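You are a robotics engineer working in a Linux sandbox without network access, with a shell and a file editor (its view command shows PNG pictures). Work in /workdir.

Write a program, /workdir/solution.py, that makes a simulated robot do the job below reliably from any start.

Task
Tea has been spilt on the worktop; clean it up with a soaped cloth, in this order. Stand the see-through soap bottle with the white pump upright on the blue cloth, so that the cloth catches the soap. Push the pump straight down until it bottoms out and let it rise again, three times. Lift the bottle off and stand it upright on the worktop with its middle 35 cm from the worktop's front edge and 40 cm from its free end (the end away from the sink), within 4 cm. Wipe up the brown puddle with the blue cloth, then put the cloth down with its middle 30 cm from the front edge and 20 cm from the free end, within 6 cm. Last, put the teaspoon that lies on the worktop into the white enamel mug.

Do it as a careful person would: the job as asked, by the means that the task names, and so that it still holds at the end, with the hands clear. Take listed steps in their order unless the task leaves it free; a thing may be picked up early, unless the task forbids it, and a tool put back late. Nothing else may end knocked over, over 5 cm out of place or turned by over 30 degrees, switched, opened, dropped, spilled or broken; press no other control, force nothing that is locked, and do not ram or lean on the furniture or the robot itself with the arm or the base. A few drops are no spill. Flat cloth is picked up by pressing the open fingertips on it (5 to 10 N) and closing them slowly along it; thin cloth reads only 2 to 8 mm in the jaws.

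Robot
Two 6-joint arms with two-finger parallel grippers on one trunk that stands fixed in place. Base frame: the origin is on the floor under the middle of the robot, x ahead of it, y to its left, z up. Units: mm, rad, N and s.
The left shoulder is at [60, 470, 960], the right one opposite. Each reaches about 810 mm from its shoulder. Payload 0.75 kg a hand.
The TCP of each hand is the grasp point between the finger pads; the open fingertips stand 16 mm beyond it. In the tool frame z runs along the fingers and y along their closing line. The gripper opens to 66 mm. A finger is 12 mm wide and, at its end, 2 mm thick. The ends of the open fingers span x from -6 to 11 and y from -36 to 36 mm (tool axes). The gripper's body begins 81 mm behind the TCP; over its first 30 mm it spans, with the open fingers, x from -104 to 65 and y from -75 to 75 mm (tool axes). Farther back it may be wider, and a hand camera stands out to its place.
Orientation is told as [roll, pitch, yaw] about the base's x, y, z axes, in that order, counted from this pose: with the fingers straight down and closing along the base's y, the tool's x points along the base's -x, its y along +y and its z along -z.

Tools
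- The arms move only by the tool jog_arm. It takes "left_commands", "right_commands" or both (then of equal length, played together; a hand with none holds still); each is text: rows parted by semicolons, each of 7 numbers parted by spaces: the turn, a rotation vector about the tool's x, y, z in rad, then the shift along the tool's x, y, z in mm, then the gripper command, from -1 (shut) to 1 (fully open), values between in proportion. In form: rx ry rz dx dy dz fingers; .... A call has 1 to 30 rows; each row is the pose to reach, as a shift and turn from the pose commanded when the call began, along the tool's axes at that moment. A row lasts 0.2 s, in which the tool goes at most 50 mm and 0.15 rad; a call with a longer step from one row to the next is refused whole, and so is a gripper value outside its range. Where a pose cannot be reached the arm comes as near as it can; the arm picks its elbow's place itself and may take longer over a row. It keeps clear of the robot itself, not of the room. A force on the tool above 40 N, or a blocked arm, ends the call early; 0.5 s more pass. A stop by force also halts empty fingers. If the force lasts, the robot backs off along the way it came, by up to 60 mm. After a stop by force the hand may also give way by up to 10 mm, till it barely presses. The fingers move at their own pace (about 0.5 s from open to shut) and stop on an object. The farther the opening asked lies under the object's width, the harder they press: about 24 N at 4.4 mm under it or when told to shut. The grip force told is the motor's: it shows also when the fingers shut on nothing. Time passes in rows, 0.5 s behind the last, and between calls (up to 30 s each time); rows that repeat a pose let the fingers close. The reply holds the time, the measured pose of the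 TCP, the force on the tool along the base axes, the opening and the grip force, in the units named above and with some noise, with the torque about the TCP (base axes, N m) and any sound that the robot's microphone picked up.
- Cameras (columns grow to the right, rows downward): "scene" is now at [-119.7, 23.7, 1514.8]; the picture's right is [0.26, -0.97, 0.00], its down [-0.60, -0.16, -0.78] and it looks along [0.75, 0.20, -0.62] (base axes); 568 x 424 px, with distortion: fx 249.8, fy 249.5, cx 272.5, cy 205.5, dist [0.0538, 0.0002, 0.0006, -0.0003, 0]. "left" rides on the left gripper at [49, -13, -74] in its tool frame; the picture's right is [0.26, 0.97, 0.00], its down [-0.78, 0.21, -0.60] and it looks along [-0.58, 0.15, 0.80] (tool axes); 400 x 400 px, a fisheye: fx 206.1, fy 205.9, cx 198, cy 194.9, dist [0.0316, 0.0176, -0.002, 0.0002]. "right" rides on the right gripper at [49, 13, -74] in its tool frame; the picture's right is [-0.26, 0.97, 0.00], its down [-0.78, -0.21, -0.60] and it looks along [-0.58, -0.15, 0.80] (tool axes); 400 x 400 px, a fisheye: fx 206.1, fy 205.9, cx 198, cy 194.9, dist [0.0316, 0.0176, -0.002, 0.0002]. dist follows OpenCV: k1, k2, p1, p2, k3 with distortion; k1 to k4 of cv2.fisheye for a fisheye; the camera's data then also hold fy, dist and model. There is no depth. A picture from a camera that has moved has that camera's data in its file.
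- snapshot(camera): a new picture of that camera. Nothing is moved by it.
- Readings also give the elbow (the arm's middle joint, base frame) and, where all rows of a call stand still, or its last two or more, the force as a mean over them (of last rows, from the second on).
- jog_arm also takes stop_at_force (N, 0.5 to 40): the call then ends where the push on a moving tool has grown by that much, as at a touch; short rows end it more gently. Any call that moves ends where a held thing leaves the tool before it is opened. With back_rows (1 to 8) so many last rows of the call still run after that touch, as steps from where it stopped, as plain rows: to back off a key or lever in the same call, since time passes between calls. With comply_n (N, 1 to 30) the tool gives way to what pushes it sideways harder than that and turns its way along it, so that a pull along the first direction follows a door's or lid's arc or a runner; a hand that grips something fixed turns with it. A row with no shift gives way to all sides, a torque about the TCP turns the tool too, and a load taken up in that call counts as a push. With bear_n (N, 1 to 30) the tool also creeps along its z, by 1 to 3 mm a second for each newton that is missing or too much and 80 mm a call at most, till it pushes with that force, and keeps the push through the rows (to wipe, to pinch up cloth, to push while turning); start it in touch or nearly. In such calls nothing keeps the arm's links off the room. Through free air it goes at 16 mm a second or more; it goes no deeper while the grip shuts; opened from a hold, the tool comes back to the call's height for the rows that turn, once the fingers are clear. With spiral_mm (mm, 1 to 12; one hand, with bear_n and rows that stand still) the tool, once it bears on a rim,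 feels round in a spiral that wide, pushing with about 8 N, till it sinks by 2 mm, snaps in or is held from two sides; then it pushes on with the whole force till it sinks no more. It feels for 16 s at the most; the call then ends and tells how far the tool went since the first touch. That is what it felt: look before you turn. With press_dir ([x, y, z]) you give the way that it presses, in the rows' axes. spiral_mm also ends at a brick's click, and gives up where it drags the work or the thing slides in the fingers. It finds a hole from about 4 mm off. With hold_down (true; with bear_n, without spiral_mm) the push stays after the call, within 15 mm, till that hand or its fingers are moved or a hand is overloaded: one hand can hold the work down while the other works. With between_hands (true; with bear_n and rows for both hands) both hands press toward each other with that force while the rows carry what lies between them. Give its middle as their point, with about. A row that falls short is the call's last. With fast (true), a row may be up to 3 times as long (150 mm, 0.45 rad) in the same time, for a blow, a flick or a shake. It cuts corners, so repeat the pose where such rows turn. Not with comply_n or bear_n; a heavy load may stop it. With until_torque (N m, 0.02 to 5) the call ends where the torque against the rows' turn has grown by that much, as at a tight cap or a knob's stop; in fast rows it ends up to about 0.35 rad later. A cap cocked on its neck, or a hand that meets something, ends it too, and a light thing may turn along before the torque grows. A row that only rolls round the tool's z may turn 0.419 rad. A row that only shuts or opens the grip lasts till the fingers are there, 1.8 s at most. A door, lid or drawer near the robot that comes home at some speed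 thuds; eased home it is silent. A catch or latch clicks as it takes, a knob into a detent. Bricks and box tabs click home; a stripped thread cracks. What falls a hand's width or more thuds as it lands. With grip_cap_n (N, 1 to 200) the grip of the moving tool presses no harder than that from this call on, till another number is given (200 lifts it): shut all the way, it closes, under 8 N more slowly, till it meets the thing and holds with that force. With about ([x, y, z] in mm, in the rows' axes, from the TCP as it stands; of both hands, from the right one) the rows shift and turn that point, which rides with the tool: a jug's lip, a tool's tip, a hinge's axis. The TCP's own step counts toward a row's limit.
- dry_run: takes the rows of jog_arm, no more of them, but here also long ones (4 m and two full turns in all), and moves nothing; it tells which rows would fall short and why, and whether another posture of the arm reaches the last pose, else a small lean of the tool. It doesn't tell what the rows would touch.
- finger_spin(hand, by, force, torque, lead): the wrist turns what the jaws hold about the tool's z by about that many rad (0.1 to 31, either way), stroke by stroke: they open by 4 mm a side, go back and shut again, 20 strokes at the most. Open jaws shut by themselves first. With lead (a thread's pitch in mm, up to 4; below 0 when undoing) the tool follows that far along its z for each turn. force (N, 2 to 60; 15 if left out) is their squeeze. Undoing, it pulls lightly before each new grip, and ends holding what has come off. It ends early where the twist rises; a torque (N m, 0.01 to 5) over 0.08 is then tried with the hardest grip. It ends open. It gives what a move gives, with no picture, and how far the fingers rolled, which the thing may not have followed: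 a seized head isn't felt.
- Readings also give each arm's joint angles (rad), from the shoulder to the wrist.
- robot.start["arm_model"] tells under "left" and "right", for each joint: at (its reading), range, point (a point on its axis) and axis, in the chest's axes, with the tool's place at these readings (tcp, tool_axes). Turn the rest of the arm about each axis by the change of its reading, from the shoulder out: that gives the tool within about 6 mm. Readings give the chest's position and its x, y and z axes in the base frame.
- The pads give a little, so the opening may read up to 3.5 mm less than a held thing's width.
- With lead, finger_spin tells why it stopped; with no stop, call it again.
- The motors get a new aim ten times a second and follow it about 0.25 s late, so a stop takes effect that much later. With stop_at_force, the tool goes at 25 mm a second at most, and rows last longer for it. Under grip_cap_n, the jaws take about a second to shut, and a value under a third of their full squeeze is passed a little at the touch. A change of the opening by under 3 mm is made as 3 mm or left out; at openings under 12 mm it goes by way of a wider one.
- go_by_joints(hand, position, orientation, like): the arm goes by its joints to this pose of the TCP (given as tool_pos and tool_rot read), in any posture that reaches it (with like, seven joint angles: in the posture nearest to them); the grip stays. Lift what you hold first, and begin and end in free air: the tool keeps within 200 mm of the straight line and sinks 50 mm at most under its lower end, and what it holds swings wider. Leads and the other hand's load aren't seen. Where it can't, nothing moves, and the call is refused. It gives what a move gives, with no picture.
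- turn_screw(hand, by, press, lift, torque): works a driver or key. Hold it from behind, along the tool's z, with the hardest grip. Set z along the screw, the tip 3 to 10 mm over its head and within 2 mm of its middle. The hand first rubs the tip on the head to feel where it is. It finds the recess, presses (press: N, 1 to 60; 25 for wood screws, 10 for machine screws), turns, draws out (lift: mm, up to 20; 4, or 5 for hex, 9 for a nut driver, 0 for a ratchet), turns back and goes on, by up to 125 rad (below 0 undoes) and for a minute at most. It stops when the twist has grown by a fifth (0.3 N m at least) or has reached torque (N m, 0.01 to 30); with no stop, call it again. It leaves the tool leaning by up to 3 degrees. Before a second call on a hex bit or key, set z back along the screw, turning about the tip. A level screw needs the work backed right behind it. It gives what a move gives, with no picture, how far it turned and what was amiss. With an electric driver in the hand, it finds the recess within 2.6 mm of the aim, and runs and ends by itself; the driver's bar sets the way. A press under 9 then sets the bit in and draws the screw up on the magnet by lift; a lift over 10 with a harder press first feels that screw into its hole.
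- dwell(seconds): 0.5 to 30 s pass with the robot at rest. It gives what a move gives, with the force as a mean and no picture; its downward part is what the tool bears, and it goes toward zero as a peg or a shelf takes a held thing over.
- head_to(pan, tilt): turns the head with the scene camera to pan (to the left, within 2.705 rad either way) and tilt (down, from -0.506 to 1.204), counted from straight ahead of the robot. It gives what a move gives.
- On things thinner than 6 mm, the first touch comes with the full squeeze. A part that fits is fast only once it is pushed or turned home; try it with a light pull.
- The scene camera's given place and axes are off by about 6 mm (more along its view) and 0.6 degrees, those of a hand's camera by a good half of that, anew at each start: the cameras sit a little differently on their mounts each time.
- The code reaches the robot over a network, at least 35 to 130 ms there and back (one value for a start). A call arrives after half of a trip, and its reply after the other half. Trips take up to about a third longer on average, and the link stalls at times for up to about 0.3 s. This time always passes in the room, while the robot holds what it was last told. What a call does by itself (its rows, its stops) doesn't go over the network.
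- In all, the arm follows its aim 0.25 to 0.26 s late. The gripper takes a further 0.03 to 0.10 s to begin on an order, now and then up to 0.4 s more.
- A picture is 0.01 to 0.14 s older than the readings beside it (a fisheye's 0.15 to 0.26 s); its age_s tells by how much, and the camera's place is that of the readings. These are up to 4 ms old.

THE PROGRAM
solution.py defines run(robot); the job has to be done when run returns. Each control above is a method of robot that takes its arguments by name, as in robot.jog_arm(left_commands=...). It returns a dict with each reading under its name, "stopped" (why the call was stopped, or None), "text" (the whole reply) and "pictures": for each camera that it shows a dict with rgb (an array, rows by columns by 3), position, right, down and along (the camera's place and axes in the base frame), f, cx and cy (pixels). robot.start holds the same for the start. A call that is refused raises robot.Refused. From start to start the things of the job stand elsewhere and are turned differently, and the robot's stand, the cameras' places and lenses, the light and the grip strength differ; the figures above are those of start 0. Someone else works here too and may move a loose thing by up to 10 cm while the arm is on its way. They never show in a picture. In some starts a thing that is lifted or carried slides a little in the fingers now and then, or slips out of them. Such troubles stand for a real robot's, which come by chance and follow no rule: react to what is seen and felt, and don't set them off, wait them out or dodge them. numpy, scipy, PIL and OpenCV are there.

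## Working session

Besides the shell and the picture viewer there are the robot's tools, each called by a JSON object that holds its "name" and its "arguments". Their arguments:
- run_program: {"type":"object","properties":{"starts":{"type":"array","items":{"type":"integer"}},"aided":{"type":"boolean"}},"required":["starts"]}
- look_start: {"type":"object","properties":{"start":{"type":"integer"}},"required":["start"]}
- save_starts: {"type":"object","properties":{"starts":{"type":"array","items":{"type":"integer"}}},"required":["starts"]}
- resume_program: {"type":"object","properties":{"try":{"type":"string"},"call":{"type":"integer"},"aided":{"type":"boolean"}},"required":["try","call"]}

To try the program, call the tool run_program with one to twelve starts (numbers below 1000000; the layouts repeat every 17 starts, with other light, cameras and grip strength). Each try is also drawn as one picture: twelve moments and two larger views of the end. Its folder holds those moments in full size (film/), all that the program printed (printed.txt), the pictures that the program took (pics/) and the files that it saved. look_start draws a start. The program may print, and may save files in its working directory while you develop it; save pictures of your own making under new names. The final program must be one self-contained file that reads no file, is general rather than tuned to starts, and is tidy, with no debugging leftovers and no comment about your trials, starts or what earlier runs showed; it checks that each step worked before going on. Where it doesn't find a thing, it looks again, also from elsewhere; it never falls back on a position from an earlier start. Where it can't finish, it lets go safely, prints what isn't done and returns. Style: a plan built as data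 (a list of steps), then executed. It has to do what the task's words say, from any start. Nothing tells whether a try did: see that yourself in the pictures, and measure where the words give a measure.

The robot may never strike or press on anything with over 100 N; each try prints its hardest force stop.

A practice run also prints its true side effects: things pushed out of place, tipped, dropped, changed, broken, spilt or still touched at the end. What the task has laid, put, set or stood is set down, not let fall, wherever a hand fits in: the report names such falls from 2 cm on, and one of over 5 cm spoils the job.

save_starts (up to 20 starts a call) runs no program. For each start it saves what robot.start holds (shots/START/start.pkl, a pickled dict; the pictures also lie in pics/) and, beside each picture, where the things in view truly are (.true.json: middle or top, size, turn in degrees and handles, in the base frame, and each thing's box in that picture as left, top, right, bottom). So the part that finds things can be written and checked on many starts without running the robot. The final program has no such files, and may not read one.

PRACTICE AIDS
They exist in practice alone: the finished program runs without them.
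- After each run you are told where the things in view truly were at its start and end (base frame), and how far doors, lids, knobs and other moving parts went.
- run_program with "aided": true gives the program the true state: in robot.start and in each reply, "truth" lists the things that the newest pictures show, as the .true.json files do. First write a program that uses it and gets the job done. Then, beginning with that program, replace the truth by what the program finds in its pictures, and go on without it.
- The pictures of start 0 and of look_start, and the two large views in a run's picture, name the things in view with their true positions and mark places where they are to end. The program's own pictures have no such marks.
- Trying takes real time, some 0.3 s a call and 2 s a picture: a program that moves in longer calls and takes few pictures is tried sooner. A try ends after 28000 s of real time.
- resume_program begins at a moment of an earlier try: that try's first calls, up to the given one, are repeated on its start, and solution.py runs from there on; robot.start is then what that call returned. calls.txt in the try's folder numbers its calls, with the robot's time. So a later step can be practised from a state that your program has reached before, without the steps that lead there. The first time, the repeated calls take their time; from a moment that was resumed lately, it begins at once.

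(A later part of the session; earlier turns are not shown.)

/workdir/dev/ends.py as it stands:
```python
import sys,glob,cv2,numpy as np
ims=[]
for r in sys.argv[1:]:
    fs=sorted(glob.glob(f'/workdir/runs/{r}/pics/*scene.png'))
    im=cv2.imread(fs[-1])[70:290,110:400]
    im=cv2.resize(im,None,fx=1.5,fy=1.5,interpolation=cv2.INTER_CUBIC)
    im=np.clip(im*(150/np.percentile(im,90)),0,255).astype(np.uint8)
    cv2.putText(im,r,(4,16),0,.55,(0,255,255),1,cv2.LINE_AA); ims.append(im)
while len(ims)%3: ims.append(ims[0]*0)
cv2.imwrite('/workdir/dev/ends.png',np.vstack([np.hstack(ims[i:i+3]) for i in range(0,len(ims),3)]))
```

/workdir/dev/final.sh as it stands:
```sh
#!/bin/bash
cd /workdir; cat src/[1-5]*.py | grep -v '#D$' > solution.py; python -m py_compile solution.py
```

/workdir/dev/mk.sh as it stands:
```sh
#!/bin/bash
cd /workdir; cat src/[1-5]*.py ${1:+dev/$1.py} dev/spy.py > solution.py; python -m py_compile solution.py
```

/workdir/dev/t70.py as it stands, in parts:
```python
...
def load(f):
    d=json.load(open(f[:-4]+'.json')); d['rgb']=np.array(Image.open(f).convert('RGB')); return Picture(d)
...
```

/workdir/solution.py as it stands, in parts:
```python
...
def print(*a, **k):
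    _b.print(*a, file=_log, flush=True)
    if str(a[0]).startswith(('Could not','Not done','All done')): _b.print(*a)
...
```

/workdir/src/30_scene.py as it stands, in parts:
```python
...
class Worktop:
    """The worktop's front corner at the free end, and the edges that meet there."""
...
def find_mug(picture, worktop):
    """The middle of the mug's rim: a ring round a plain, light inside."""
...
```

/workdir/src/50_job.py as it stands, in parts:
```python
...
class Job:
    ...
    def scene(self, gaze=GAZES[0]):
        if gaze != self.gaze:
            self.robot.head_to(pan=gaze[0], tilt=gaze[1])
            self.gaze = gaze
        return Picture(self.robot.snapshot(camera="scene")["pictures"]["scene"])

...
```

View /workdir/runs/034_start218/film.png

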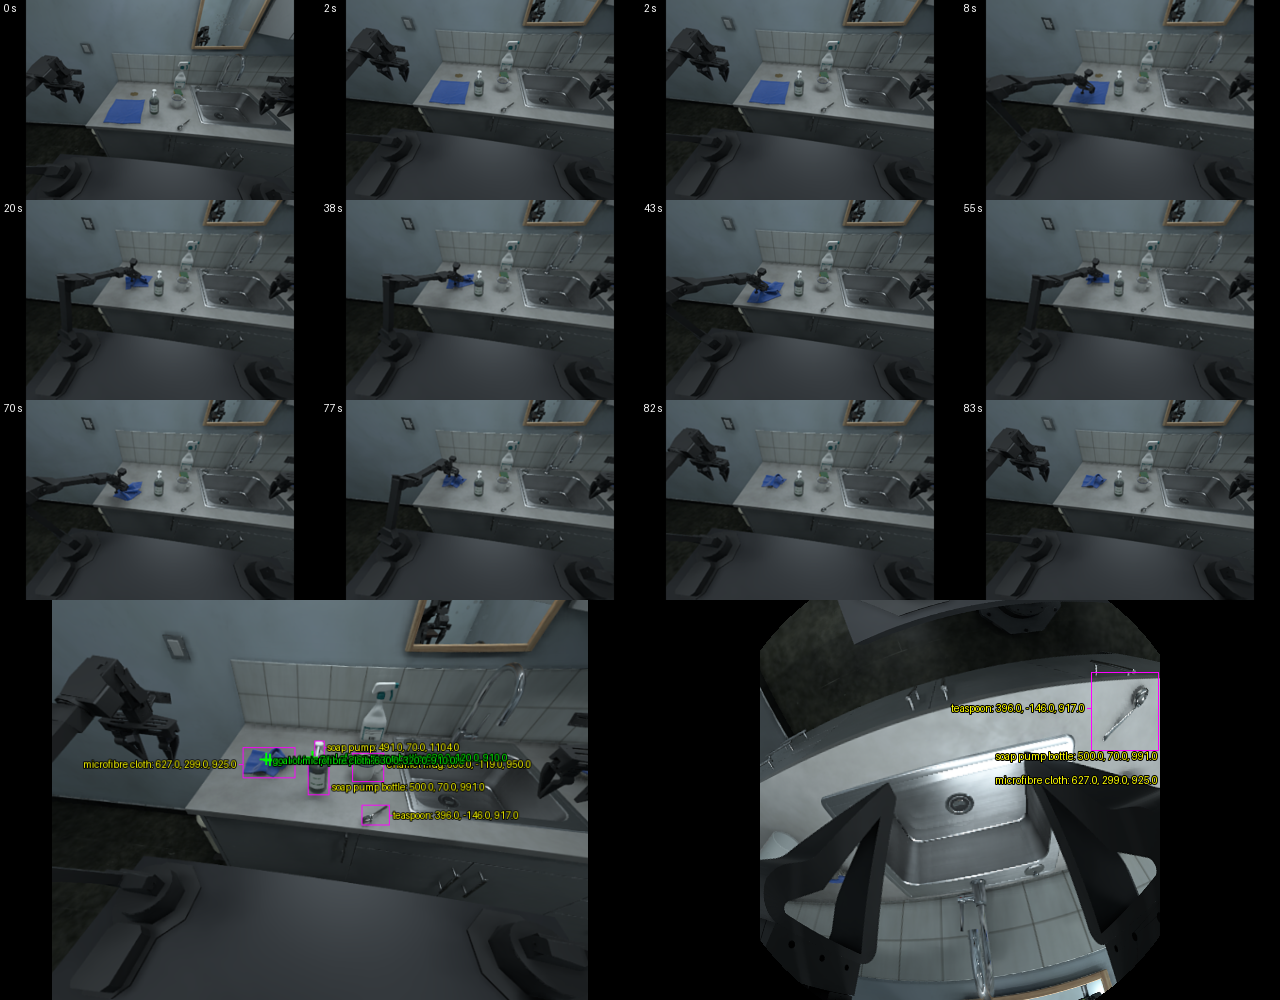

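```bash
cd /workdir; dev/final.sh; awk 'length>120{print FILENAME": "FNR}' solution.py; grep -c "print(" solution.py; grep -n "#D\|truth\|open(" solution.py; cp solution.py dev/final_v4.py; cp -r src dev/src_v7
```

```text
3
```

{"name": "run_program", "arguments": {"starts": [247,248,249,250,251,252,253,254,255,256,257,258]}}

```text
start 247: the program ran to its end; ended at 314 s after 164 calls; force stops 0; side effects: none; picture: runs/035_start247/film.png
truly, at the start (base frame, mm): soap pump bottle middle [450.0, 20.0, 991.0], turned 90.0 degrees; microfibre cloth middle [446.0, 241.0, 913.0], its own corners [[589.0, 115.0, 913.0], [575.0, 374.0, 913.0], [312.0, 363.0, 913.0], [327.0, 104.0, 914.0]], 100% lying open; soap pump middle [441.0, 20.0, 1104.0], slid to -0.0 (shut 0.0, open 13.0); left sink unit worktop top [588.0, 93.0, 910.0], turned -90.0 degrees; teaspoon middle [333.0, -97.0, 917.0], turned -87.0 degrees; enamel mug middle [552.0, -159.0, 950.0], turned 178.0 degrees
truly, at the end (base frame, mm): soap pump bottle middle [620.0, 70.0, 991.0], turned 126.0 degrees; microfibre cloth middle [578.0, 265.0, 923.0], its own corners [[569.0, 127.0, 913.0], [604.0, 379.0, 913.0], [469.0, 332.0, 913.0], [509.0, 182.0, 915.0]], 42% lying open; soap pump middle [612.0, 65.0, 1104.0], slid to -0.0 (shut 0.0, open 13.0); left sink unit worktop top [588.0, 93.0, 910.0], turned -90.0 degrees; teaspoon middle [565.0, -155.0, 970.0], turned -129.0 degrees; enamel mug middle [539.0, -173.0, 950.0], turned -180.0 degrees
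truly, parts that move: soap pump slides from 0 (shut) to 13 (open) mm: -0 at the start, -0 to 13 on the way, -0 at the end; glass cleaner trigger turns from 0 (shut) to 20 (open) degrees: -0 at the start, -0 to -0 on the way, -0 at the end; sink unit cupboard door turns from 0 (shut) to 94 (open) degrees: 0 at the start, 0 to 0 on the way, 0 at the end
All done.

start 248: the program ran to its end; ended at 314 s after 161 calls; force stops 0; side effects: none; picture: runs/035_start248/film.png
truly, at the start (base frame, mm): soap pump bottle middle [450.0, 20.0, 991.0], turned 90.0 degrees; microfibre cloth middle [446.0, 241.0, 913.0], its own corners [[589.0, 115.0, 913.0], [575.0, 374.0, 913.0], [312.0, 363.0, 913.0], [327.0, 104.0, 914.0]], 100% lying open; soap pump middle [441.0, 20.0, 1104.0], slid to -0.0 (shut 0.0, open 13.0); left sink unit worktop top [588.0, 93.0, 910.0], turned -90.0 degrees; teaspoon middle [377.0, -199.0, 917.0], turned -54.0 degrees; enamel mug middle [538.0, -123.0, 950.0], turned -173.0 degrees
truly, at the end (base frame, mm): soap pump bottle middle [635.0, 63.0, 991.0], turned 130.0 degrees; microfibre cloth middle [599.0, 253.0, 920.0], its own corners [[614.0, 102.0, 913.0], [584.0, 327.0, 912.0], [488.0, 345.0, 913.0], [521.0, 165.0, 915.0]], 49% lying open; soap pump middle [628.0, 57.0, 1104.0], slid to -0.0 (shut 0.0, open 13.0); left sink unit worktop top [588.0, 93.0, 910.0], turned -90.0 degrees; teaspoon middle [565.0, -109.0, 967.0], turned -133.0 degrees; enamel mug middle [538.0, -123.0, 950.0], turned -173.0 degrees
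truly, parts that move: soap pump slides from 0 (shut) to 13 (open) mm: -0 at the start, -0 to 13 on the way, -0 at the end; glass cleaner trigger turns from 0 (shut) to 20 (open) degrees: -0 at the start, -0 to -0 on the way, -0 at the end; sink unit cupboard door turns from 0 (shut) to 94 (open) degrees: 0 at the start, 0 to 0 on the way, 0 at the end
All done.

start 249: the program ran to its end; ended at 311 s after 168 calls; force stops 0; side effects: none; picture: runs/035_start249/film.png
truly, at the start (base frame, mm): soap pump bottle middle [450.0, 20.0, 991.0], turned 90.0 degrees; microfibre cloth middle [446.0, 241.0, 913.0], its own corners [[589.0, 115.0, 913.0], [575.0, 374.0, 913.0], [312.0, 363.0, 913.0], [327.0, 104.0, 914.0]], 100% lying open; soap pump middle [441.0, 20.0, 1104.0], slid to -0.0 (shut 0.0, open 13.0); left sink unit worktop top [588.0, 93.0, 910.0], turned -90.0 degrees; teaspoon middle [371.0, -186.0, 917.0], turned -33.0 degrees; enamel mug middle [644.0, -46.0, 950.0], turned -5.0 degrees
truly, at the end (base frame, mm): soap pump bottle middle [611.0, 56.0, 991.0], turned 119.0 degrees; microfibre cloth middle [561.0, 241.0, 924.0], its own corners [[642.0, 133.0, 913.0], [642.0, 325.0, 913.0], [455.0, 333.0, 914.0], [492.0, 137.0, 919.0]], 46% lying open; soap pump middle [603.0, 52.0, 1104.0], slid to -0.0 (shut 0.0, open 13.0); left sink unit worktop top [588.0, 93.0, 910.0], turned -90.0 degrees; teaspoon middle [644.0, -27.0, 970.0], turned -130.0 degrees; enamel mug middle [644.0, -46.0, 950.0], turned -5.0 degrees
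truly, parts that move: soap pump slides from 0 (shut) to 13 (open) mm: -0 at the start, -0 to 13 on the way, -0 at the end; glass cleaner trigger turns from 0 (shut) to 20 (open) degrees: -0 at the start, -0 to -0 on the way, -0 at the end; sink unit cupboard door turns from 0 (shut) to 94 (open) degrees: 0 at the start, 0 to 0 on the way, 0 at the end
All done.

start 250: the program ran to its end; ended at 309 s after 161 calls; force stops 0; side effects: none; picture: runs/035_start250/film.png
truly, at the start (base frame, mm): soap pump bottle middle [450.0, 20.0, 991.0], turned 90.0 degrees; microfibre cloth middle [446.0, 241.0, 913.0], its own corners [[589.0, 115.0, 913.0], [575.0, 374.0, 913.0], [312.0, 363.0, 913.0], [327.0, 104.0, 914.0]], 100% lying open; soap pump middle [441.0, 20.0, 1104.0], slid to -0.0 (shut 0.0, open 13.0); left sink unit worktop top [588.0, 93.0, 910.0], turned -90.0 degrees; teaspoon middle [332.0, -166.0, 917.0], turned -74.0 degrees; enamel mug middle [461.0, -108.0, 950.0], turned -90.0 degrees
truly, at the end (base frame, mm): soap pump bottle middle [629.0, 68.0, 991.0], turned 128.0 degrees; microfibre cloth middle [581.0, 243.0, 924.0], its own corners [[570.0, 105.0, 913.0], [611.0, 300.0, 912.0], [517.0, 359.0, 913.0], [489.0, 184.0, 917.0]], 41% lying open; soap pump middle [622.0, 62.0, 1104.0], slid to -0.0 (shut 0.0, open 13.0); left sink unit worktop top [588.0, 93.0, 910.0], turned -90.0 degrees; teaspoon middle [470.0, -71.0, 971.0], turned -130.0 degrees; enamel mug middle [461.0, -108.0, 950.0], turned -90.0 degrees
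truly, parts that move: soap pump slides from 0 (shut) to 13 (open) mm: -0 at the start, -0 to 13 on the way, -0 at the end; glass cleaner trigger turns from 0 (shut) to 20 (open) degrees: -0 at the start, -0 to -0 on the way, -0 at the end; sink unit cupboard door turns from 0 (shut) to 94 (open) degrees: 0 at the start, 0 to 0 on the way, 0 at the end
All done.

start 251: the program ran to its end; ended at 378 s after 204 calls; force stops 0; side effects: none; picture: runs/035_start251/film.png
truly, at the start (base frame, mm): soap pump bottle middle [450.0, 20.0, 991.0], turned 90.0 degrees; microfibre cloth middle [446.0, 241.0, 913.0], its own corners [[589.0, 115.0, 913.0], [575.0, 374.0, 913.0], [312.0, 363.0, 913.0], [327.0, 104.0, 914.0]], 100% lying open; soap pump middle [441.0, 20.0, 1104.0], slid to -0.0 (shut 0.0, open 13.0); left sink unit worktop top [588.0, 93.0, 910.0], turned -90.0 degrees; teaspoon middle [342.0, -4.0, 917.0], turned -72.0 degrees; enamel mug middle [558.0, -120.0, 950.0], turned 44.0 degrees
truly, at the end (base frame, mm): soap pump bottle middle [626.0, 67.0, 991.0], turned 127.0 degrees; microfibre cloth middle [577.0, 252.0, 923.0], its own corners [[562.0, 109.0, 928.0], [623.0, 322.0, 913.0], [464.0, 328.0, 919.0], [493.0, 198.0, 916.0]], 42% lying open; soap pump middle [619.0, 62.0, 1104.0], slid to -0.0 (shut 0.0, open 13.0); left sink unit worktop top [588.0, 93.0, 910.0], turned -90.0 degrees; teaspoon middle [562.0, -109.0, 972.0], turned -127.0 degrees; enamel mug middle [558.0, -120.0, 950.0], turned 44.0 degrees
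truly, parts that move: soap pump slides from 0 (shut) to 13 (open) mm: -0 at the start, -0 to 13 on the way, -0 at the end; glass cleaner trigger turns from 0 (shut) to 20 (open) degrees: -0 at the start, -0 to -0 on the way, -0 at the end; sink unit cupboard door turns from 0 (shut) to 94 (open) degrees: 0 at the start, 0 to 0 on the way, 0 at the end
Could not put the spoon into the mug: stopped in row 8 (right hand): the held thing left the tool; the commanded pose is now the measured one
All done.

start 252: the program ran to its end; ended at 324 s after 172 calls; force stops 0; side effects: none; picture: runs/035_start252/film.png
truly, at the start (base frame, mm): soap pump bottle middle [500.0, 70.0, 991.0], turned 90.0 degrees; microfibre cloth middle [496.0, 291.0, 913.0], its own corners [[639.0, 165.0, 913.0], [625.0, 424.0, 913.0], [362.0, 413.0, 913.0], [377.0, 154.0, 914.0]], 100% lying open; soap pump middle [491.0, 70.0, 1104.0], slid to -0.0 (shut 0.0, open 13.0); left sink unit worktop top [638.0, 143.0, 910.0], turned -90.0 degrees; teaspoon middle [396.0, -146.0, 917.0], turned 136.0 degrees; enamel mug middle [600.0, -119.0, 950.0], turned -98.0 degrees
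truly, at the end (base frame, mm): soap pump bottle middle [668.0, 132.0, 991.0], turned 140.0 degrees; microfibre cloth middle [641.0, 307.0, 922.0], its own corners [[569.0, 209.0, 913.0], [645.0, 394.0, 913.0], [563.0, 417.0, 913.0], [550.0, 228.0, 919.0]], 44% lying open; soap pump middle [662.0, 125.0, 1104.0], slid to -0.0 (shut 0.0, open 13.0); left sink unit worktop top [638.0, 143.0, 910.0], turned -90.0 degrees; teaspoon middle [614.0, -96.0, 966.0], turned -132.0 degrees; enamel mug middle [600.0, -119.0, 950.0], turned -98.0 degrees
truly, parts that move: soap pump slides from 0 (shut) to 13 (open) mm: -0 at the start, -0 to 13 on the way, -0 at the end; glass cleaner trigger turns from 0 (shut) to 20 (open) degrees: -0 at the start, -0 to -0 on the way, -0 at the end; sink unit cupboard door turns from 0 (shut) to 94 (open) degrees: 0 at the start, 0 to 0 on the way, 0 at the end
All done.

start 253: the program ran to its end; ended at 295 s after 163 calls; force stops 0; side effects: none; picture: runs/035_start253/film.png
truly, at the start (base frame, mm): soap pump bottle middle [450.0, -30.0, 991.0], turned 90.0 degrees; microfibre cloth middle [446.0, 191.0, 913.0], its own corners [[589.0, 65.0, 913.0], [575.0, 324.0, 913.0], [312.0, 313.0, 913.0], [327.0, 54.0, 914.0]], 100% lying open; soap pump middle [441.0, -30.0, 1104.0], slid to -0.0 (shut 0.0, open 13.0); left sink unit worktop top [588.0, 43.0, 910.0], turned -90.0 degrees; teaspoon middle [387.0, -112.0, 917.0], turned -11.0 degrees; enamel mug middle [552.0, -223.0, 950.0], turned -162.0 degrees
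truly, at the end (base frame, mm): soap pump bottle middle [618.0, 28.0, 991.0], turned 119.0 degrees; microfibre cloth middle [577.0, 209.0, 924.0], its own corners [[582.0, 86.0, 913.0], [625.0, 262.0, 912.0], [497.0, 317.0, 913.0], [489.0, 133.0, 919.0]], 41% lying open; soap pump middle [610.0, 24.0, 1104.0], slid to -0.0 (shut 0.0, open 13.0); left sink unit worktop top [588.0, 43.0, 910.0], turned -90.0 degrees; teaspoon middle [582.0, -212.0, 967.0], turned -135.0 degrees; enamel mug middle [552.0, -223.0, 950.0], turned -162.0 degrees
truly, parts that move: soap pump slides from 0 (shut) to 13 (open) mm: -0 at the start, -0 to 13 on the way, -0 at the end; glass cleaner trigger turns from 0 (shut) to 20 (open) degrees: -0 at the start, -0 to -0 on the way, -0 at the end; sink unit cupboard door turns from 0 (shut) to 94 (open) degrees: 0 at the start, 0 to 0 on the way, 0 at the end; tap spout turns from 0 (shut) to 60 (open) degrees: 0 at the start, 0 to 0 on the way, 0 at the end
All done.

start 254: the program ran to its end; ended at 292 s after 158 calls; force stops 0; side effects: none; picture: runs/035_start254/film.png
truly, at the start (base frame, mm): soap pump bottle middle [450.0, 70.0, 991.0], turned 90.0 degrees; microfibre cloth middle [446.0, 291.0, 913.0], its own corners [[589.0, 165.0, 913.0], [575.0, 424.0, 913.0], [312.0, 413.0, 913.0], [327.0, 154.0, 914.0]], 100% lying open; soap pump middle [441.0, 70.0, 1104.0], slid to -0.0 (shut 0.0, open 13.0); left sink unit worktop top [588.0, 143.0, 910.0], turned -90.0 degrees; teaspoon middle [384.0, -62.0, 917.0], turned -67.0 degrees; enamel mug middle [532.0, -75.0, 950.0], turned -60.0 degrees; soap pump collar middle [450.0, 70.0, 997.0], turned 90.0 degrees
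truly, at the end (base frame, mm): soap pump bottle middle [623.0, 116.0, 991.0], turned 129.0 degrees; microfibre cloth middle [575.0, 303.0, 923.0], its own corners [[574.0, 165.0, 913.0], [616.0, 343.0, 912.0], [511.0, 426.0, 913.0], [487.0, 232.0, 916.0]], 42% lying open; soap pump middle [616.0, 111.0, 1104.0], slid to -0.0 (shut 0.0, open 13.0); left sink unit worktop top [588.0, 143.0, 910.0], turned -90.0 degrees; teaspoon middle [527.0, -42.0, 969.0], turned -125.0 degrees; enamel mug middle [528.0, -75.0, 950.0], turned -62.0 degrees
truly, parts that move: soap pump slides from 0 (shut) to 13 (open) mm: -0 at the start, -0 to 13 on the way, -0 at the end; glass cleaner trigger turns from 0 (shut) to 20 (open) degrees: -0 at the start, -0 to -0 on the way, -0 at the end; sink unit cupboard door turns from 0 (shut) to 94 (open) degrees: 0 at the start, 0 to 0 on the way, 0 at the end
All done.

start 255: the program ran to its end; ended at 311 s after 168 calls; force stops 0; side effects: none; picture: runs/035_start255/film.png
truly, at the start (base frame, mm): soap pump bottle middle [450.0, 20.0, 991.0], turned 90.0 degrees; microfibre cloth middle [446.0, 241.0, 913.0], its own corners [[589.0, 115.0, 913.0], [575.0, 374.0, 913.0], [312.0, 363.0, 913.0], [327.0, 104.0, 914.0]], 100% lying open; soap pump middle [441.0, 20.0, 1104.0], slid to -0.0 (shut 0.0, open 13.0); left sink unit worktop top [588.0, 93.0, 910.0], turned -90.0 degrees; teaspoon middle [398.0, -171.0, 917.0], turned 123.0 degrees; enamel mug middle [631.0, -70.0, 950.0], turned 7.0 degrees
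truly, at the end (base frame, mm): soap pump bottle middle [629.0, 62.0, 991.0], turned 125.0 degrees; microfibre cloth middle [584.0, 236.0, 923.0], its own corners [[607.0, 120.0, 913.0], [617.0, 322.0, 913.0], [513.0, 360.0, 913.0], [536.0, 109.0, 915.0]], 46% lying open; soap pump middle [621.0, 57.0, 1104.0], slid to -0.0 (shut 0.0, open 13.0); left sink unit worktop top [588.0, 93.0, 910.0], turned -90.0 degrees; teaspoon middle [625.0, -55.0, 968.0], turned -102.0 degrees; enamel mug middle [631.0, -70.0, 950.0], turned 7.0 degrees
truly, parts that move: soap pump slides from 0 (shut) to 13 (open) mm: -0 at the start, -0 to 13 on the way, -0 at the end; glass cleaner trigger turns from 0 (shut) to 20 (open) degrees: -0 at the start, -0 to -0 on the way, -0 at the end; sink unit cupboard door turns from 0 (shut) to 94 (open) degrees: 0 at the start, 0 to 0 on the way, 0 at the end; tap spout turns from 0 (shut) to 60 (open) degrees: 0 at the start, 0 to 0 on the way, 0 at the end
All done.

start 256: the program ran to its end; ended at 358 s after 189 calls; force stops 0; side effects: none; picture: runs/035_start256/film.png
truly, at the start (base frame, mm): soap pump bottle middle [450.0, 20.0, 991.0], turned 90.0 degrees; microfibre cloth middle [446.0, 241.0, 913.0], its own corners [[589.0, 115.0, 913.0], [575.0, 374.0, 913.0], [312.0, 363.0, 913.0], [327.0, 104.0, 914.0]], 100% lying open; soap pump middle [441.0, 20.0, 1104.0], slid to -0.0 (shut 0.0, open 13.0); left sink unit worktop top [588.0, 93.0, 910.0], turned -90.0 degrees; teaspoon middle [450.0, -59.0, 917.0], turned 176.0 degrees; enamel mug middle [549.0, -190.0, 950.0], turned 130.0 degrees
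truly, at the end (base frame, mm): soap pump bottle middle [625.0, 70.0, 991.0], turned 129.0 degrees; microfibre cloth middle [581.0, 267.0, 921.0], its own corners [[593.0, 115.0, 913.0], [576.0, 371.0, 913.0], [491.0, 360.0, 913.0], [490.0, 190.0, 914.0]], 45% lying open; soap pump middle [618.0, 64.0, 1104.0], slid to -0.0 (shut 0.0, open 13.0); left sink unit worktop top [588.0, 93.0, 910.0], turned -90.0 degrees; teaspoon middle [566.0, -188.0, 966.0], turned -131.0 degrees; enamel mug middle [550.0, -190.0, 950.0], turned 130.0 degrees
truly, parts that move: soap pump slides from 0 (shut) to 13 (open) mm: -0 at the start, -0 to 13 on the way, -0 at the end; glass cleaner trigger turns from 0 (shut) to 20 (open) degrees: -0 at the start, -0 to -0 on the way, -0 at the end; sink unit cupboard door turns from 0 (shut) to 94 (open) degrees: 0 at the start, 0 to 0 on the way, 0 at the end; tap spout turns from 0 (shut) to 60 (open) degrees: 0 at the start, 0 to 0 on the way, 0 at the end
All done.

start 257: the program ran to its end; ended at 299 s after 161 calls; force stops 0; side effects: none; picture: runs/035_start257/film.png
truly, at the start (base frame, mm): soap pump bottle middle [450.0, 20.0, 991.0], turned 90.0 degrees; microfibre cloth middle [446.0, 241.0, 913.0], its own corners [[589.0, 115.0, 913.0], [575.0, 374.0, 913.0], [312.0, 363.0, 913.0], [327.0, 104.0, 914.0]], 100% lying open; soap pump middle [441.0, 20.0, 1104.0], slid to -0.0 (shut 0.0, open 13.0); left sink unit worktop top [588.0, 93.0, 910.0], turned -90.0 degrees; teaspoon middle [347.0, -149.0, 917.0], turned 4.0 degrees; enamel mug middle [549.0, -175.0, 950.0], turned -106.0 degrees
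truly, at the end (base frame, mm): soap pump bottle middle [623.0, 67.0, 991.0], turned 126.0 degrees; microfibre cloth middle [574.0, 254.0, 923.0], its own corners [[538.0, 120.0, 913.0], [611.0, 305.0, 912.0], [480.0, 351.0, 913.0], [500.0, 176.0, 913.0]], 43% lying open; soap pump middle [616.0, 61.0, 1104.0], slid to -0.0 (shut 0.0, open 13.0); left sink unit worktop top [588.0, 93.0, 910.0], turned -90.0 degrees; teaspoon middle [565.0, -145.0, 969.0], turned -132.0 degrees; enamel mug middle [549.0, -175.0, 950.0], turned -106.0 degrees
truly, parts that move: soap pump slides from 0 (shut) to 13 (open) mm: -0 at the start, -0 to 13 on the way, -0 at the end; glass cleaner trigger turns from 0 (shut) to 20 (open) degrees: -0 at the start, -0 to -0 on the way, -0 at the end; sink unit cupboard door turns from 0 (shut) to 94 (open) degrees: 0 at the start, 0 to 0 on the way, 0 at the end
All done.

start 258: the program ran to its end; ended at 300 s after 161 calls; force stops 0; side effects: none; picture: runs/035_start258/film.png
truly, at the start (base frame, mm): soap pump bottle middle [450.0, 120.0, 991.0], turned 90.0 degrees; microfibre cloth middle [446.0, 341.0, 913.0], its own corners [[589.0, 215.0, 913.0], [575.0, 474.0, 913.0], [312.0, 463.0, 913.0], [327.0, 204.0, 914.0]], 100% lying open; soap pump middle [441.0, 120.0, 1104.0], slid to -0.0 (shut 0.0, open 13.0); left sink unit worktop top [588.0, 193.0, 910.0], turned -90.0 degrees; teaspoon middle [387.0, -5.0, 917.0], turned -18.0 degrees; enamel mug middle [560.0, -33.0, 950.0], turned 133.0 degrees; soap pump collar middle [450.0, 120.0, 997.0], turned 90.0 degrees; tap spout middle [750.0, -480.0, 1182.0], turned to 0.0 degrees (shut 0.0, open 60.0)
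truly, at the end (base frame, mm): soap pump bottle middle [629.0, 166.0, 991.0], turned 139.0 degrees; microfibre cloth middle [588.0, 362.0, 924.0], its own corners [[562.0, 238.0, 913.0], [620.0, 478.0, 913.0], [500.0, 464.0, 914.0], [501.0, 278.0, 916.0]], 42% lying open; soap pump middle [623.0, 159.0, 1104.0], slid to -0.0 (shut 0.0, open 13.0); left sink unit worktop top [588.0, 193.0, 910.0], turned -90.0 degrees; teaspoon middle [580.0, -32.0, 966.0], turned -116.0 degrees; enamel mug middle [560.0, -33.0, 950.0], turned 133.0 degrees; tap spout middle [750.0, -480.0, 1182.0], turned to 0.0 degrees (shut 0.0, open 60.0)
truly, parts that move: soap pump slides from 0 (shut) to 13 (open) mm: -0 at the start, -0 to 13 on the way, -0 at the end; tap spout turns from 0 (shut) to 60 (open) degrees: 0 at the start, 0 to 0 on the way, 0 at the end; glass cleaner trigger turns from 0 (shut) to 20 (open) degrees: -0 at the start, -0 to -0 on the way, -0 at the end; sink unit cupboard door turns from 0 (shut) to 94 (open) degrees: 0 at the start, 0 to 0 on the way, 0 at the end
All done.
```

```bash
cd /workdir/dev; python - <<'E'
import numpy as np
R={247:((588,93),(620,70),(578,265)),248:((588,93),(635,63),(599,253)),249:((588,93),(611,56),(561,241)),250:((588,93),(629,68),(581,243)),251:((588,93),(626,67),(577,252)),252:((638,143),(668,132),(641,307)),
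253:((588,43),(618,28),(577,209)),254:((588,143),(623,116),(575,303)),255:((588,93),(629,62),(584,236)),256:((588,93),(625,70),(581,267)),257:((588,93),(623,67),(574,254)),258:((588,193),(629,166),(588,362))}
print([(s,round(np.linalg.norm(np.array(b)-w+(588,93)-(630,70))),round(np.linalg.norm(np.array(c)-w+(588,93)-(580,270)))) for s,(w,b,c) in R.items()])
E
for s in 247 251 256; do echo $s; ls ../runs/035_start$s/pics/*.png | sed 's/.*\///; s/.png//' | tail -32| tr '\n' ' '; echo; done; python t70.py $(cd ../runs; ls -d 035_*) >/dev/null; cp z.png z2.png; python ends.py $(cd ../runs; ls -d 035_*)
```

```text
[(247, 10, 5), (248, 9, 25), (249, 24, 35), (250, 2, 27), (251, 5, 18), (252, 17, 17), (253, 14, 11), (254, 8, 18), (255, 8, 34), (256, 5, 3), (257, 8, 17), (258, 4, 11)]
247
073_left 081_left 093_scene 094_scene 097_left 099_left 101_left 104_left 107_left 110_left 112_left 115_left 117_left 127_left 133_scene 134_scene 135_scene 137_left 154_scene 160_scene 161_scene 162_scene 163_scene 165_right 167_right 174_right 177_right 180_right 181_scene 190_right 194_scene 195_scene 
251
112_left 124_left 130_scene 131_scene 132_scene 134_left 151_scene 157_scene 158_scene 159_scene 160_scene 162_right 164_right 172_right 186_scene 187_scene 188_scene 190_right 192_right 200_right 205_scene 206_scene 207_scene 209_right 211_right 219_right 223_right 226_right 227_scene 234_right 238_scene 239_scene 
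256
096_left 099_left 102_left 105_left 107_left 110_left 112_left 124_left 130_scene 131_scene 132_scene 134_left 151_scene 157_scene 158_scene 159_scene 160_scene 164_right 166_right 174_right 188_scene 189_scene 190_scene 192_right 194_right 202_right 206_right 209_right 210_scene 217_right 221_scene 222_scene 
```

View /workdir/dev/z2.png

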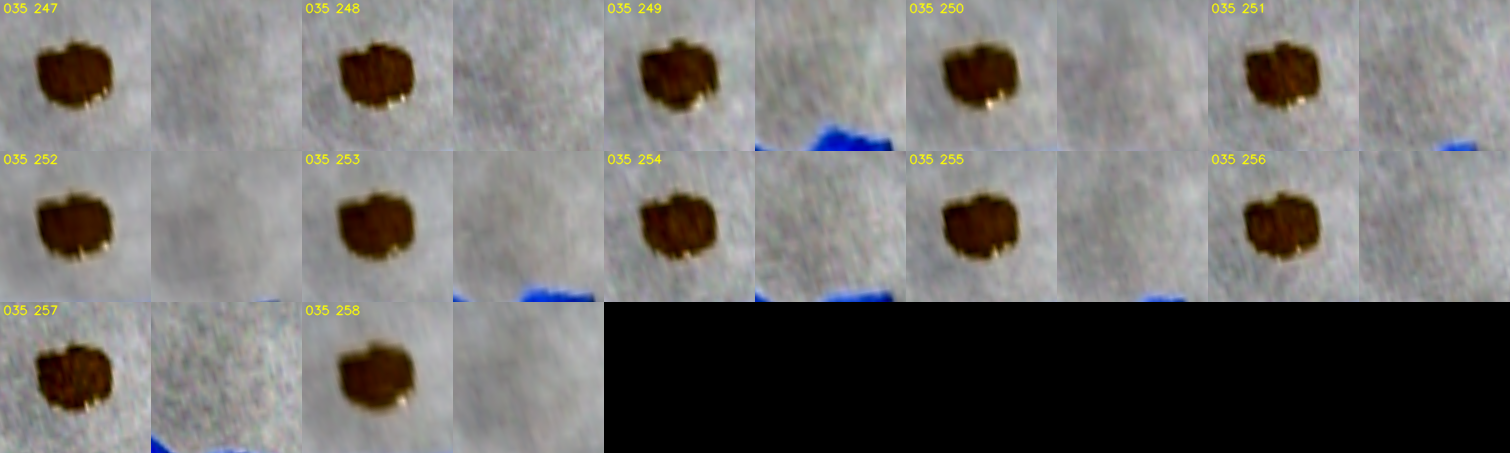

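View /workdir/dev/ends.png

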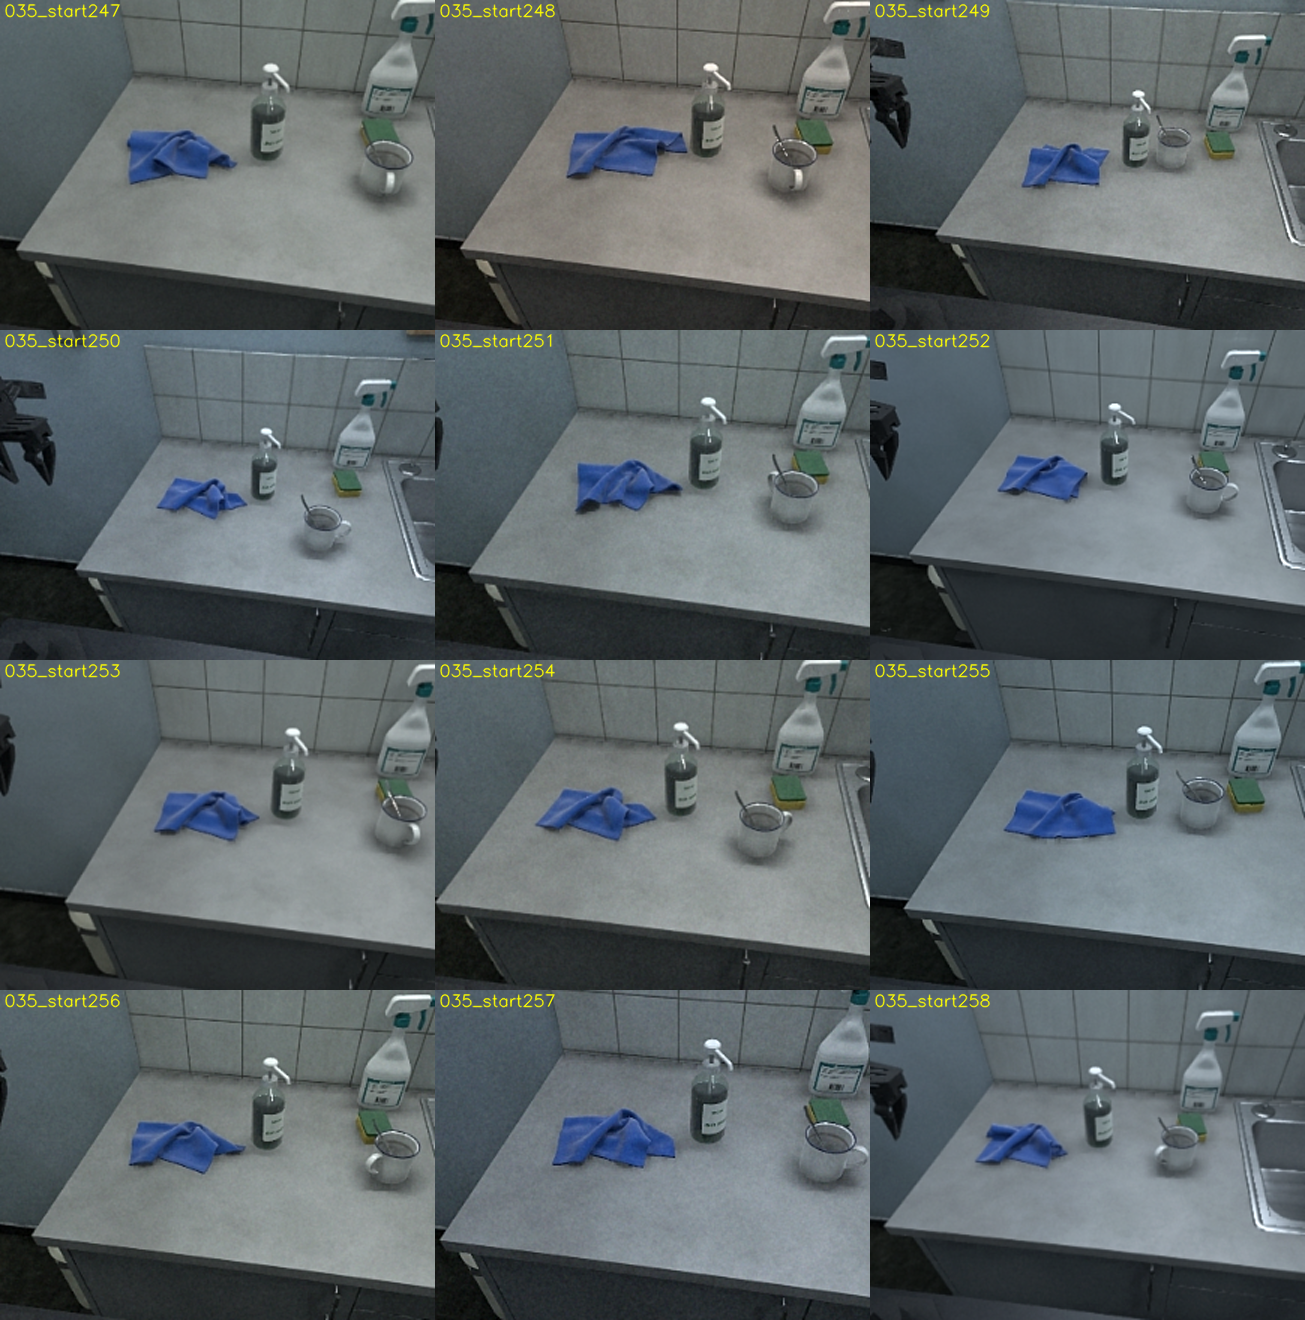

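```bash
cd /workdir/dev; cat > t74.py <<'E'
from t70 import *
import io,contextlib
r='035_start247'
sc=sorted(glob.glob(f'/workdir/runs/{r}/pics/*scene.png'))
with contextlib.redirect_stdout(io.StringIO()):
    W=Worktop(load(sc[1])); out=[]
    for f in [sc[2]]+sc[-7:]:
        try: out.append((f[-13:-10],find_mug(load(f),W)[:2]))
        except Trouble: out.append((f[-13:-10],None))
builtins.print(out)
def g(s,n):
    im=cv2.imread(f'/workdir/runs/035_start{s}/pics/{n}.png')
    if 'scene' in n: im=cv2.resize(im[80:290,230:440],(300,300),interpolation=cv2.INTER_CUBIC)
    else: im=cv2.resize(im,(300,300),interpolation=cv2.INTER_AREA)
    im=np.clip(im*(160/np.percentile(im,90)),0,255).astype(np.uint8); cv2.putText(im,f'{s} {n}',(4,14),0,.5,(0,255,255),1,cv2.LINE_AA); return im
rows=[[g(247,n) for n in('174_right','177_right','180_right','181_scene','190_right')],[g(251,n) for n in('160_scene','188_scene','200_right','207_scene','219_right')]]
cv2.imwrite('z.png',np.vstack([np.hstack(r) for r in rows]))
E
python t74.py; tail -22 ../runs/035_start247/calls.txt | tr '\n' ';'
```

```text
[('003', array([ 558.6, -155.3])), ('160', array([ 560.6, -153.3])), ('161', array([ 560.6, -153.3])), ('162', array([ 558.6, -155.3])), ('163', array([ 558.6, -155.3])), ('181', array([ 560.6, -155.3])), ('194', array([ 546.6, -167.3])), ('195', array([ 546.6, -167.3]))]
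143 276.3 s jog_arm;144 278.3 s jog_arm;145 278.3 s snapshot;146 280.9 s jog_arm;147 285.1 s jog_arm;148 285.1 s snapshot;149 290.5 s jog_arm;150 290.5 s snapshot;151 290.6 s snapshot;152 293.9 s jog_arm;153 294.8 s jog_arm;154 295.8 s jog_arm;155 296.7 s jog_arm;156 297.7 s jog_arm;157 299.1 s jog_arm;158 301.0 s jog_arm;159 303.2 s jog_arm;160 303.2 s snapshot;161 307.9 s jog_arm;162 313.7 s jog_arm;163 313.8 s snapshot;164 314.0 s snapshot;
```

View /workdir/dev/z.png

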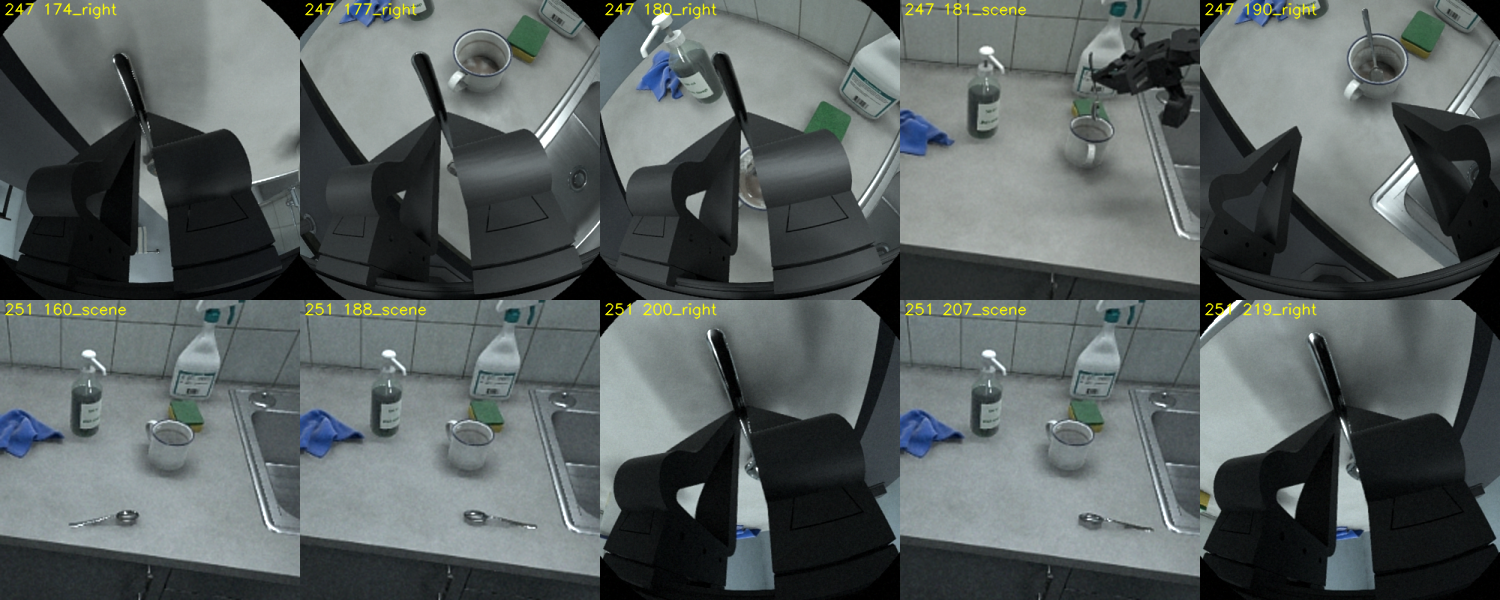

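```bash
cd /workdir; dev/mk.sh
```

```text
(no output)
```

{"name": "run_program", "arguments": {"starts": [247], "aided": true}}

```text
start 247: the program ran to its end; ended at 312 s after 166 calls; force stops 0; side effects: none; picture: runs/036_start247/film.png
truly, at the start (base frame, mm): soap pump bottle middle [450.0, 20.0, 991.0], turned 90.0 degrees; microfibre cloth middle [446.0, 241.0, 913.0], its own corners [[589.0, 115.0, 913.0], [575.0, 374.0, 913.0], [312.0, 363.0, 913.0], [327.0, 104.0, 914.0]], 100% lying open; soap pump middle [441.0, 20.0, 1104.0], slid to -0.0 (shut 0.0, open 13.0); left sink unit worktop top [588.0, 93.0, 910.0], turned -90.0 degrees; teaspoon middle [333.0, -97.0, 917.0], turned -87.0 degrees; enamel mug middle [552.0, -159.0, 950.0], turned 178.0 degrees
truly, at the end (base frame, mm): soap pump bottle middle [622.0, 74.0, 991.0], turned 128.0 degrees; microfibre cloth middle [574.0, 271.0, 923.0], its own corners [[574.0, 135.0, 913.0], [612.0, 381.0, 913.0], [486.0, 346.0, 913.0], [495.0, 217.0, 915.0]], 40% lying open; soap pump middle [615.0, 68.0, 1104.0], slid to -0.0 (shut 0.0, open 13.0); left sink unit worktop top [588.0, 93.0, 910.0], turned -90.0 degrees; teaspoon middle [570.0, -155.0, 969.0], turned -127.0 degrees; enamel mug middle [543.0, -172.0, 950.0], turned 177.0 degrees
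truly, parts that move: soap pump slides from 0 (shut) to 13 (open) mm: -0 at the start, -0 to 13 on the way, -0 at the end; glass cleaner trigger turns from 0 (shut) to 20 (open) degrees: -0 at the start, -0 to -0 on the way, -0 at the end; sink unit cupboard door turns from 0 (shut) to 94 (open) degrees: 0 at the start, 0 to 0 on the way, 0 at the end
All done.
```

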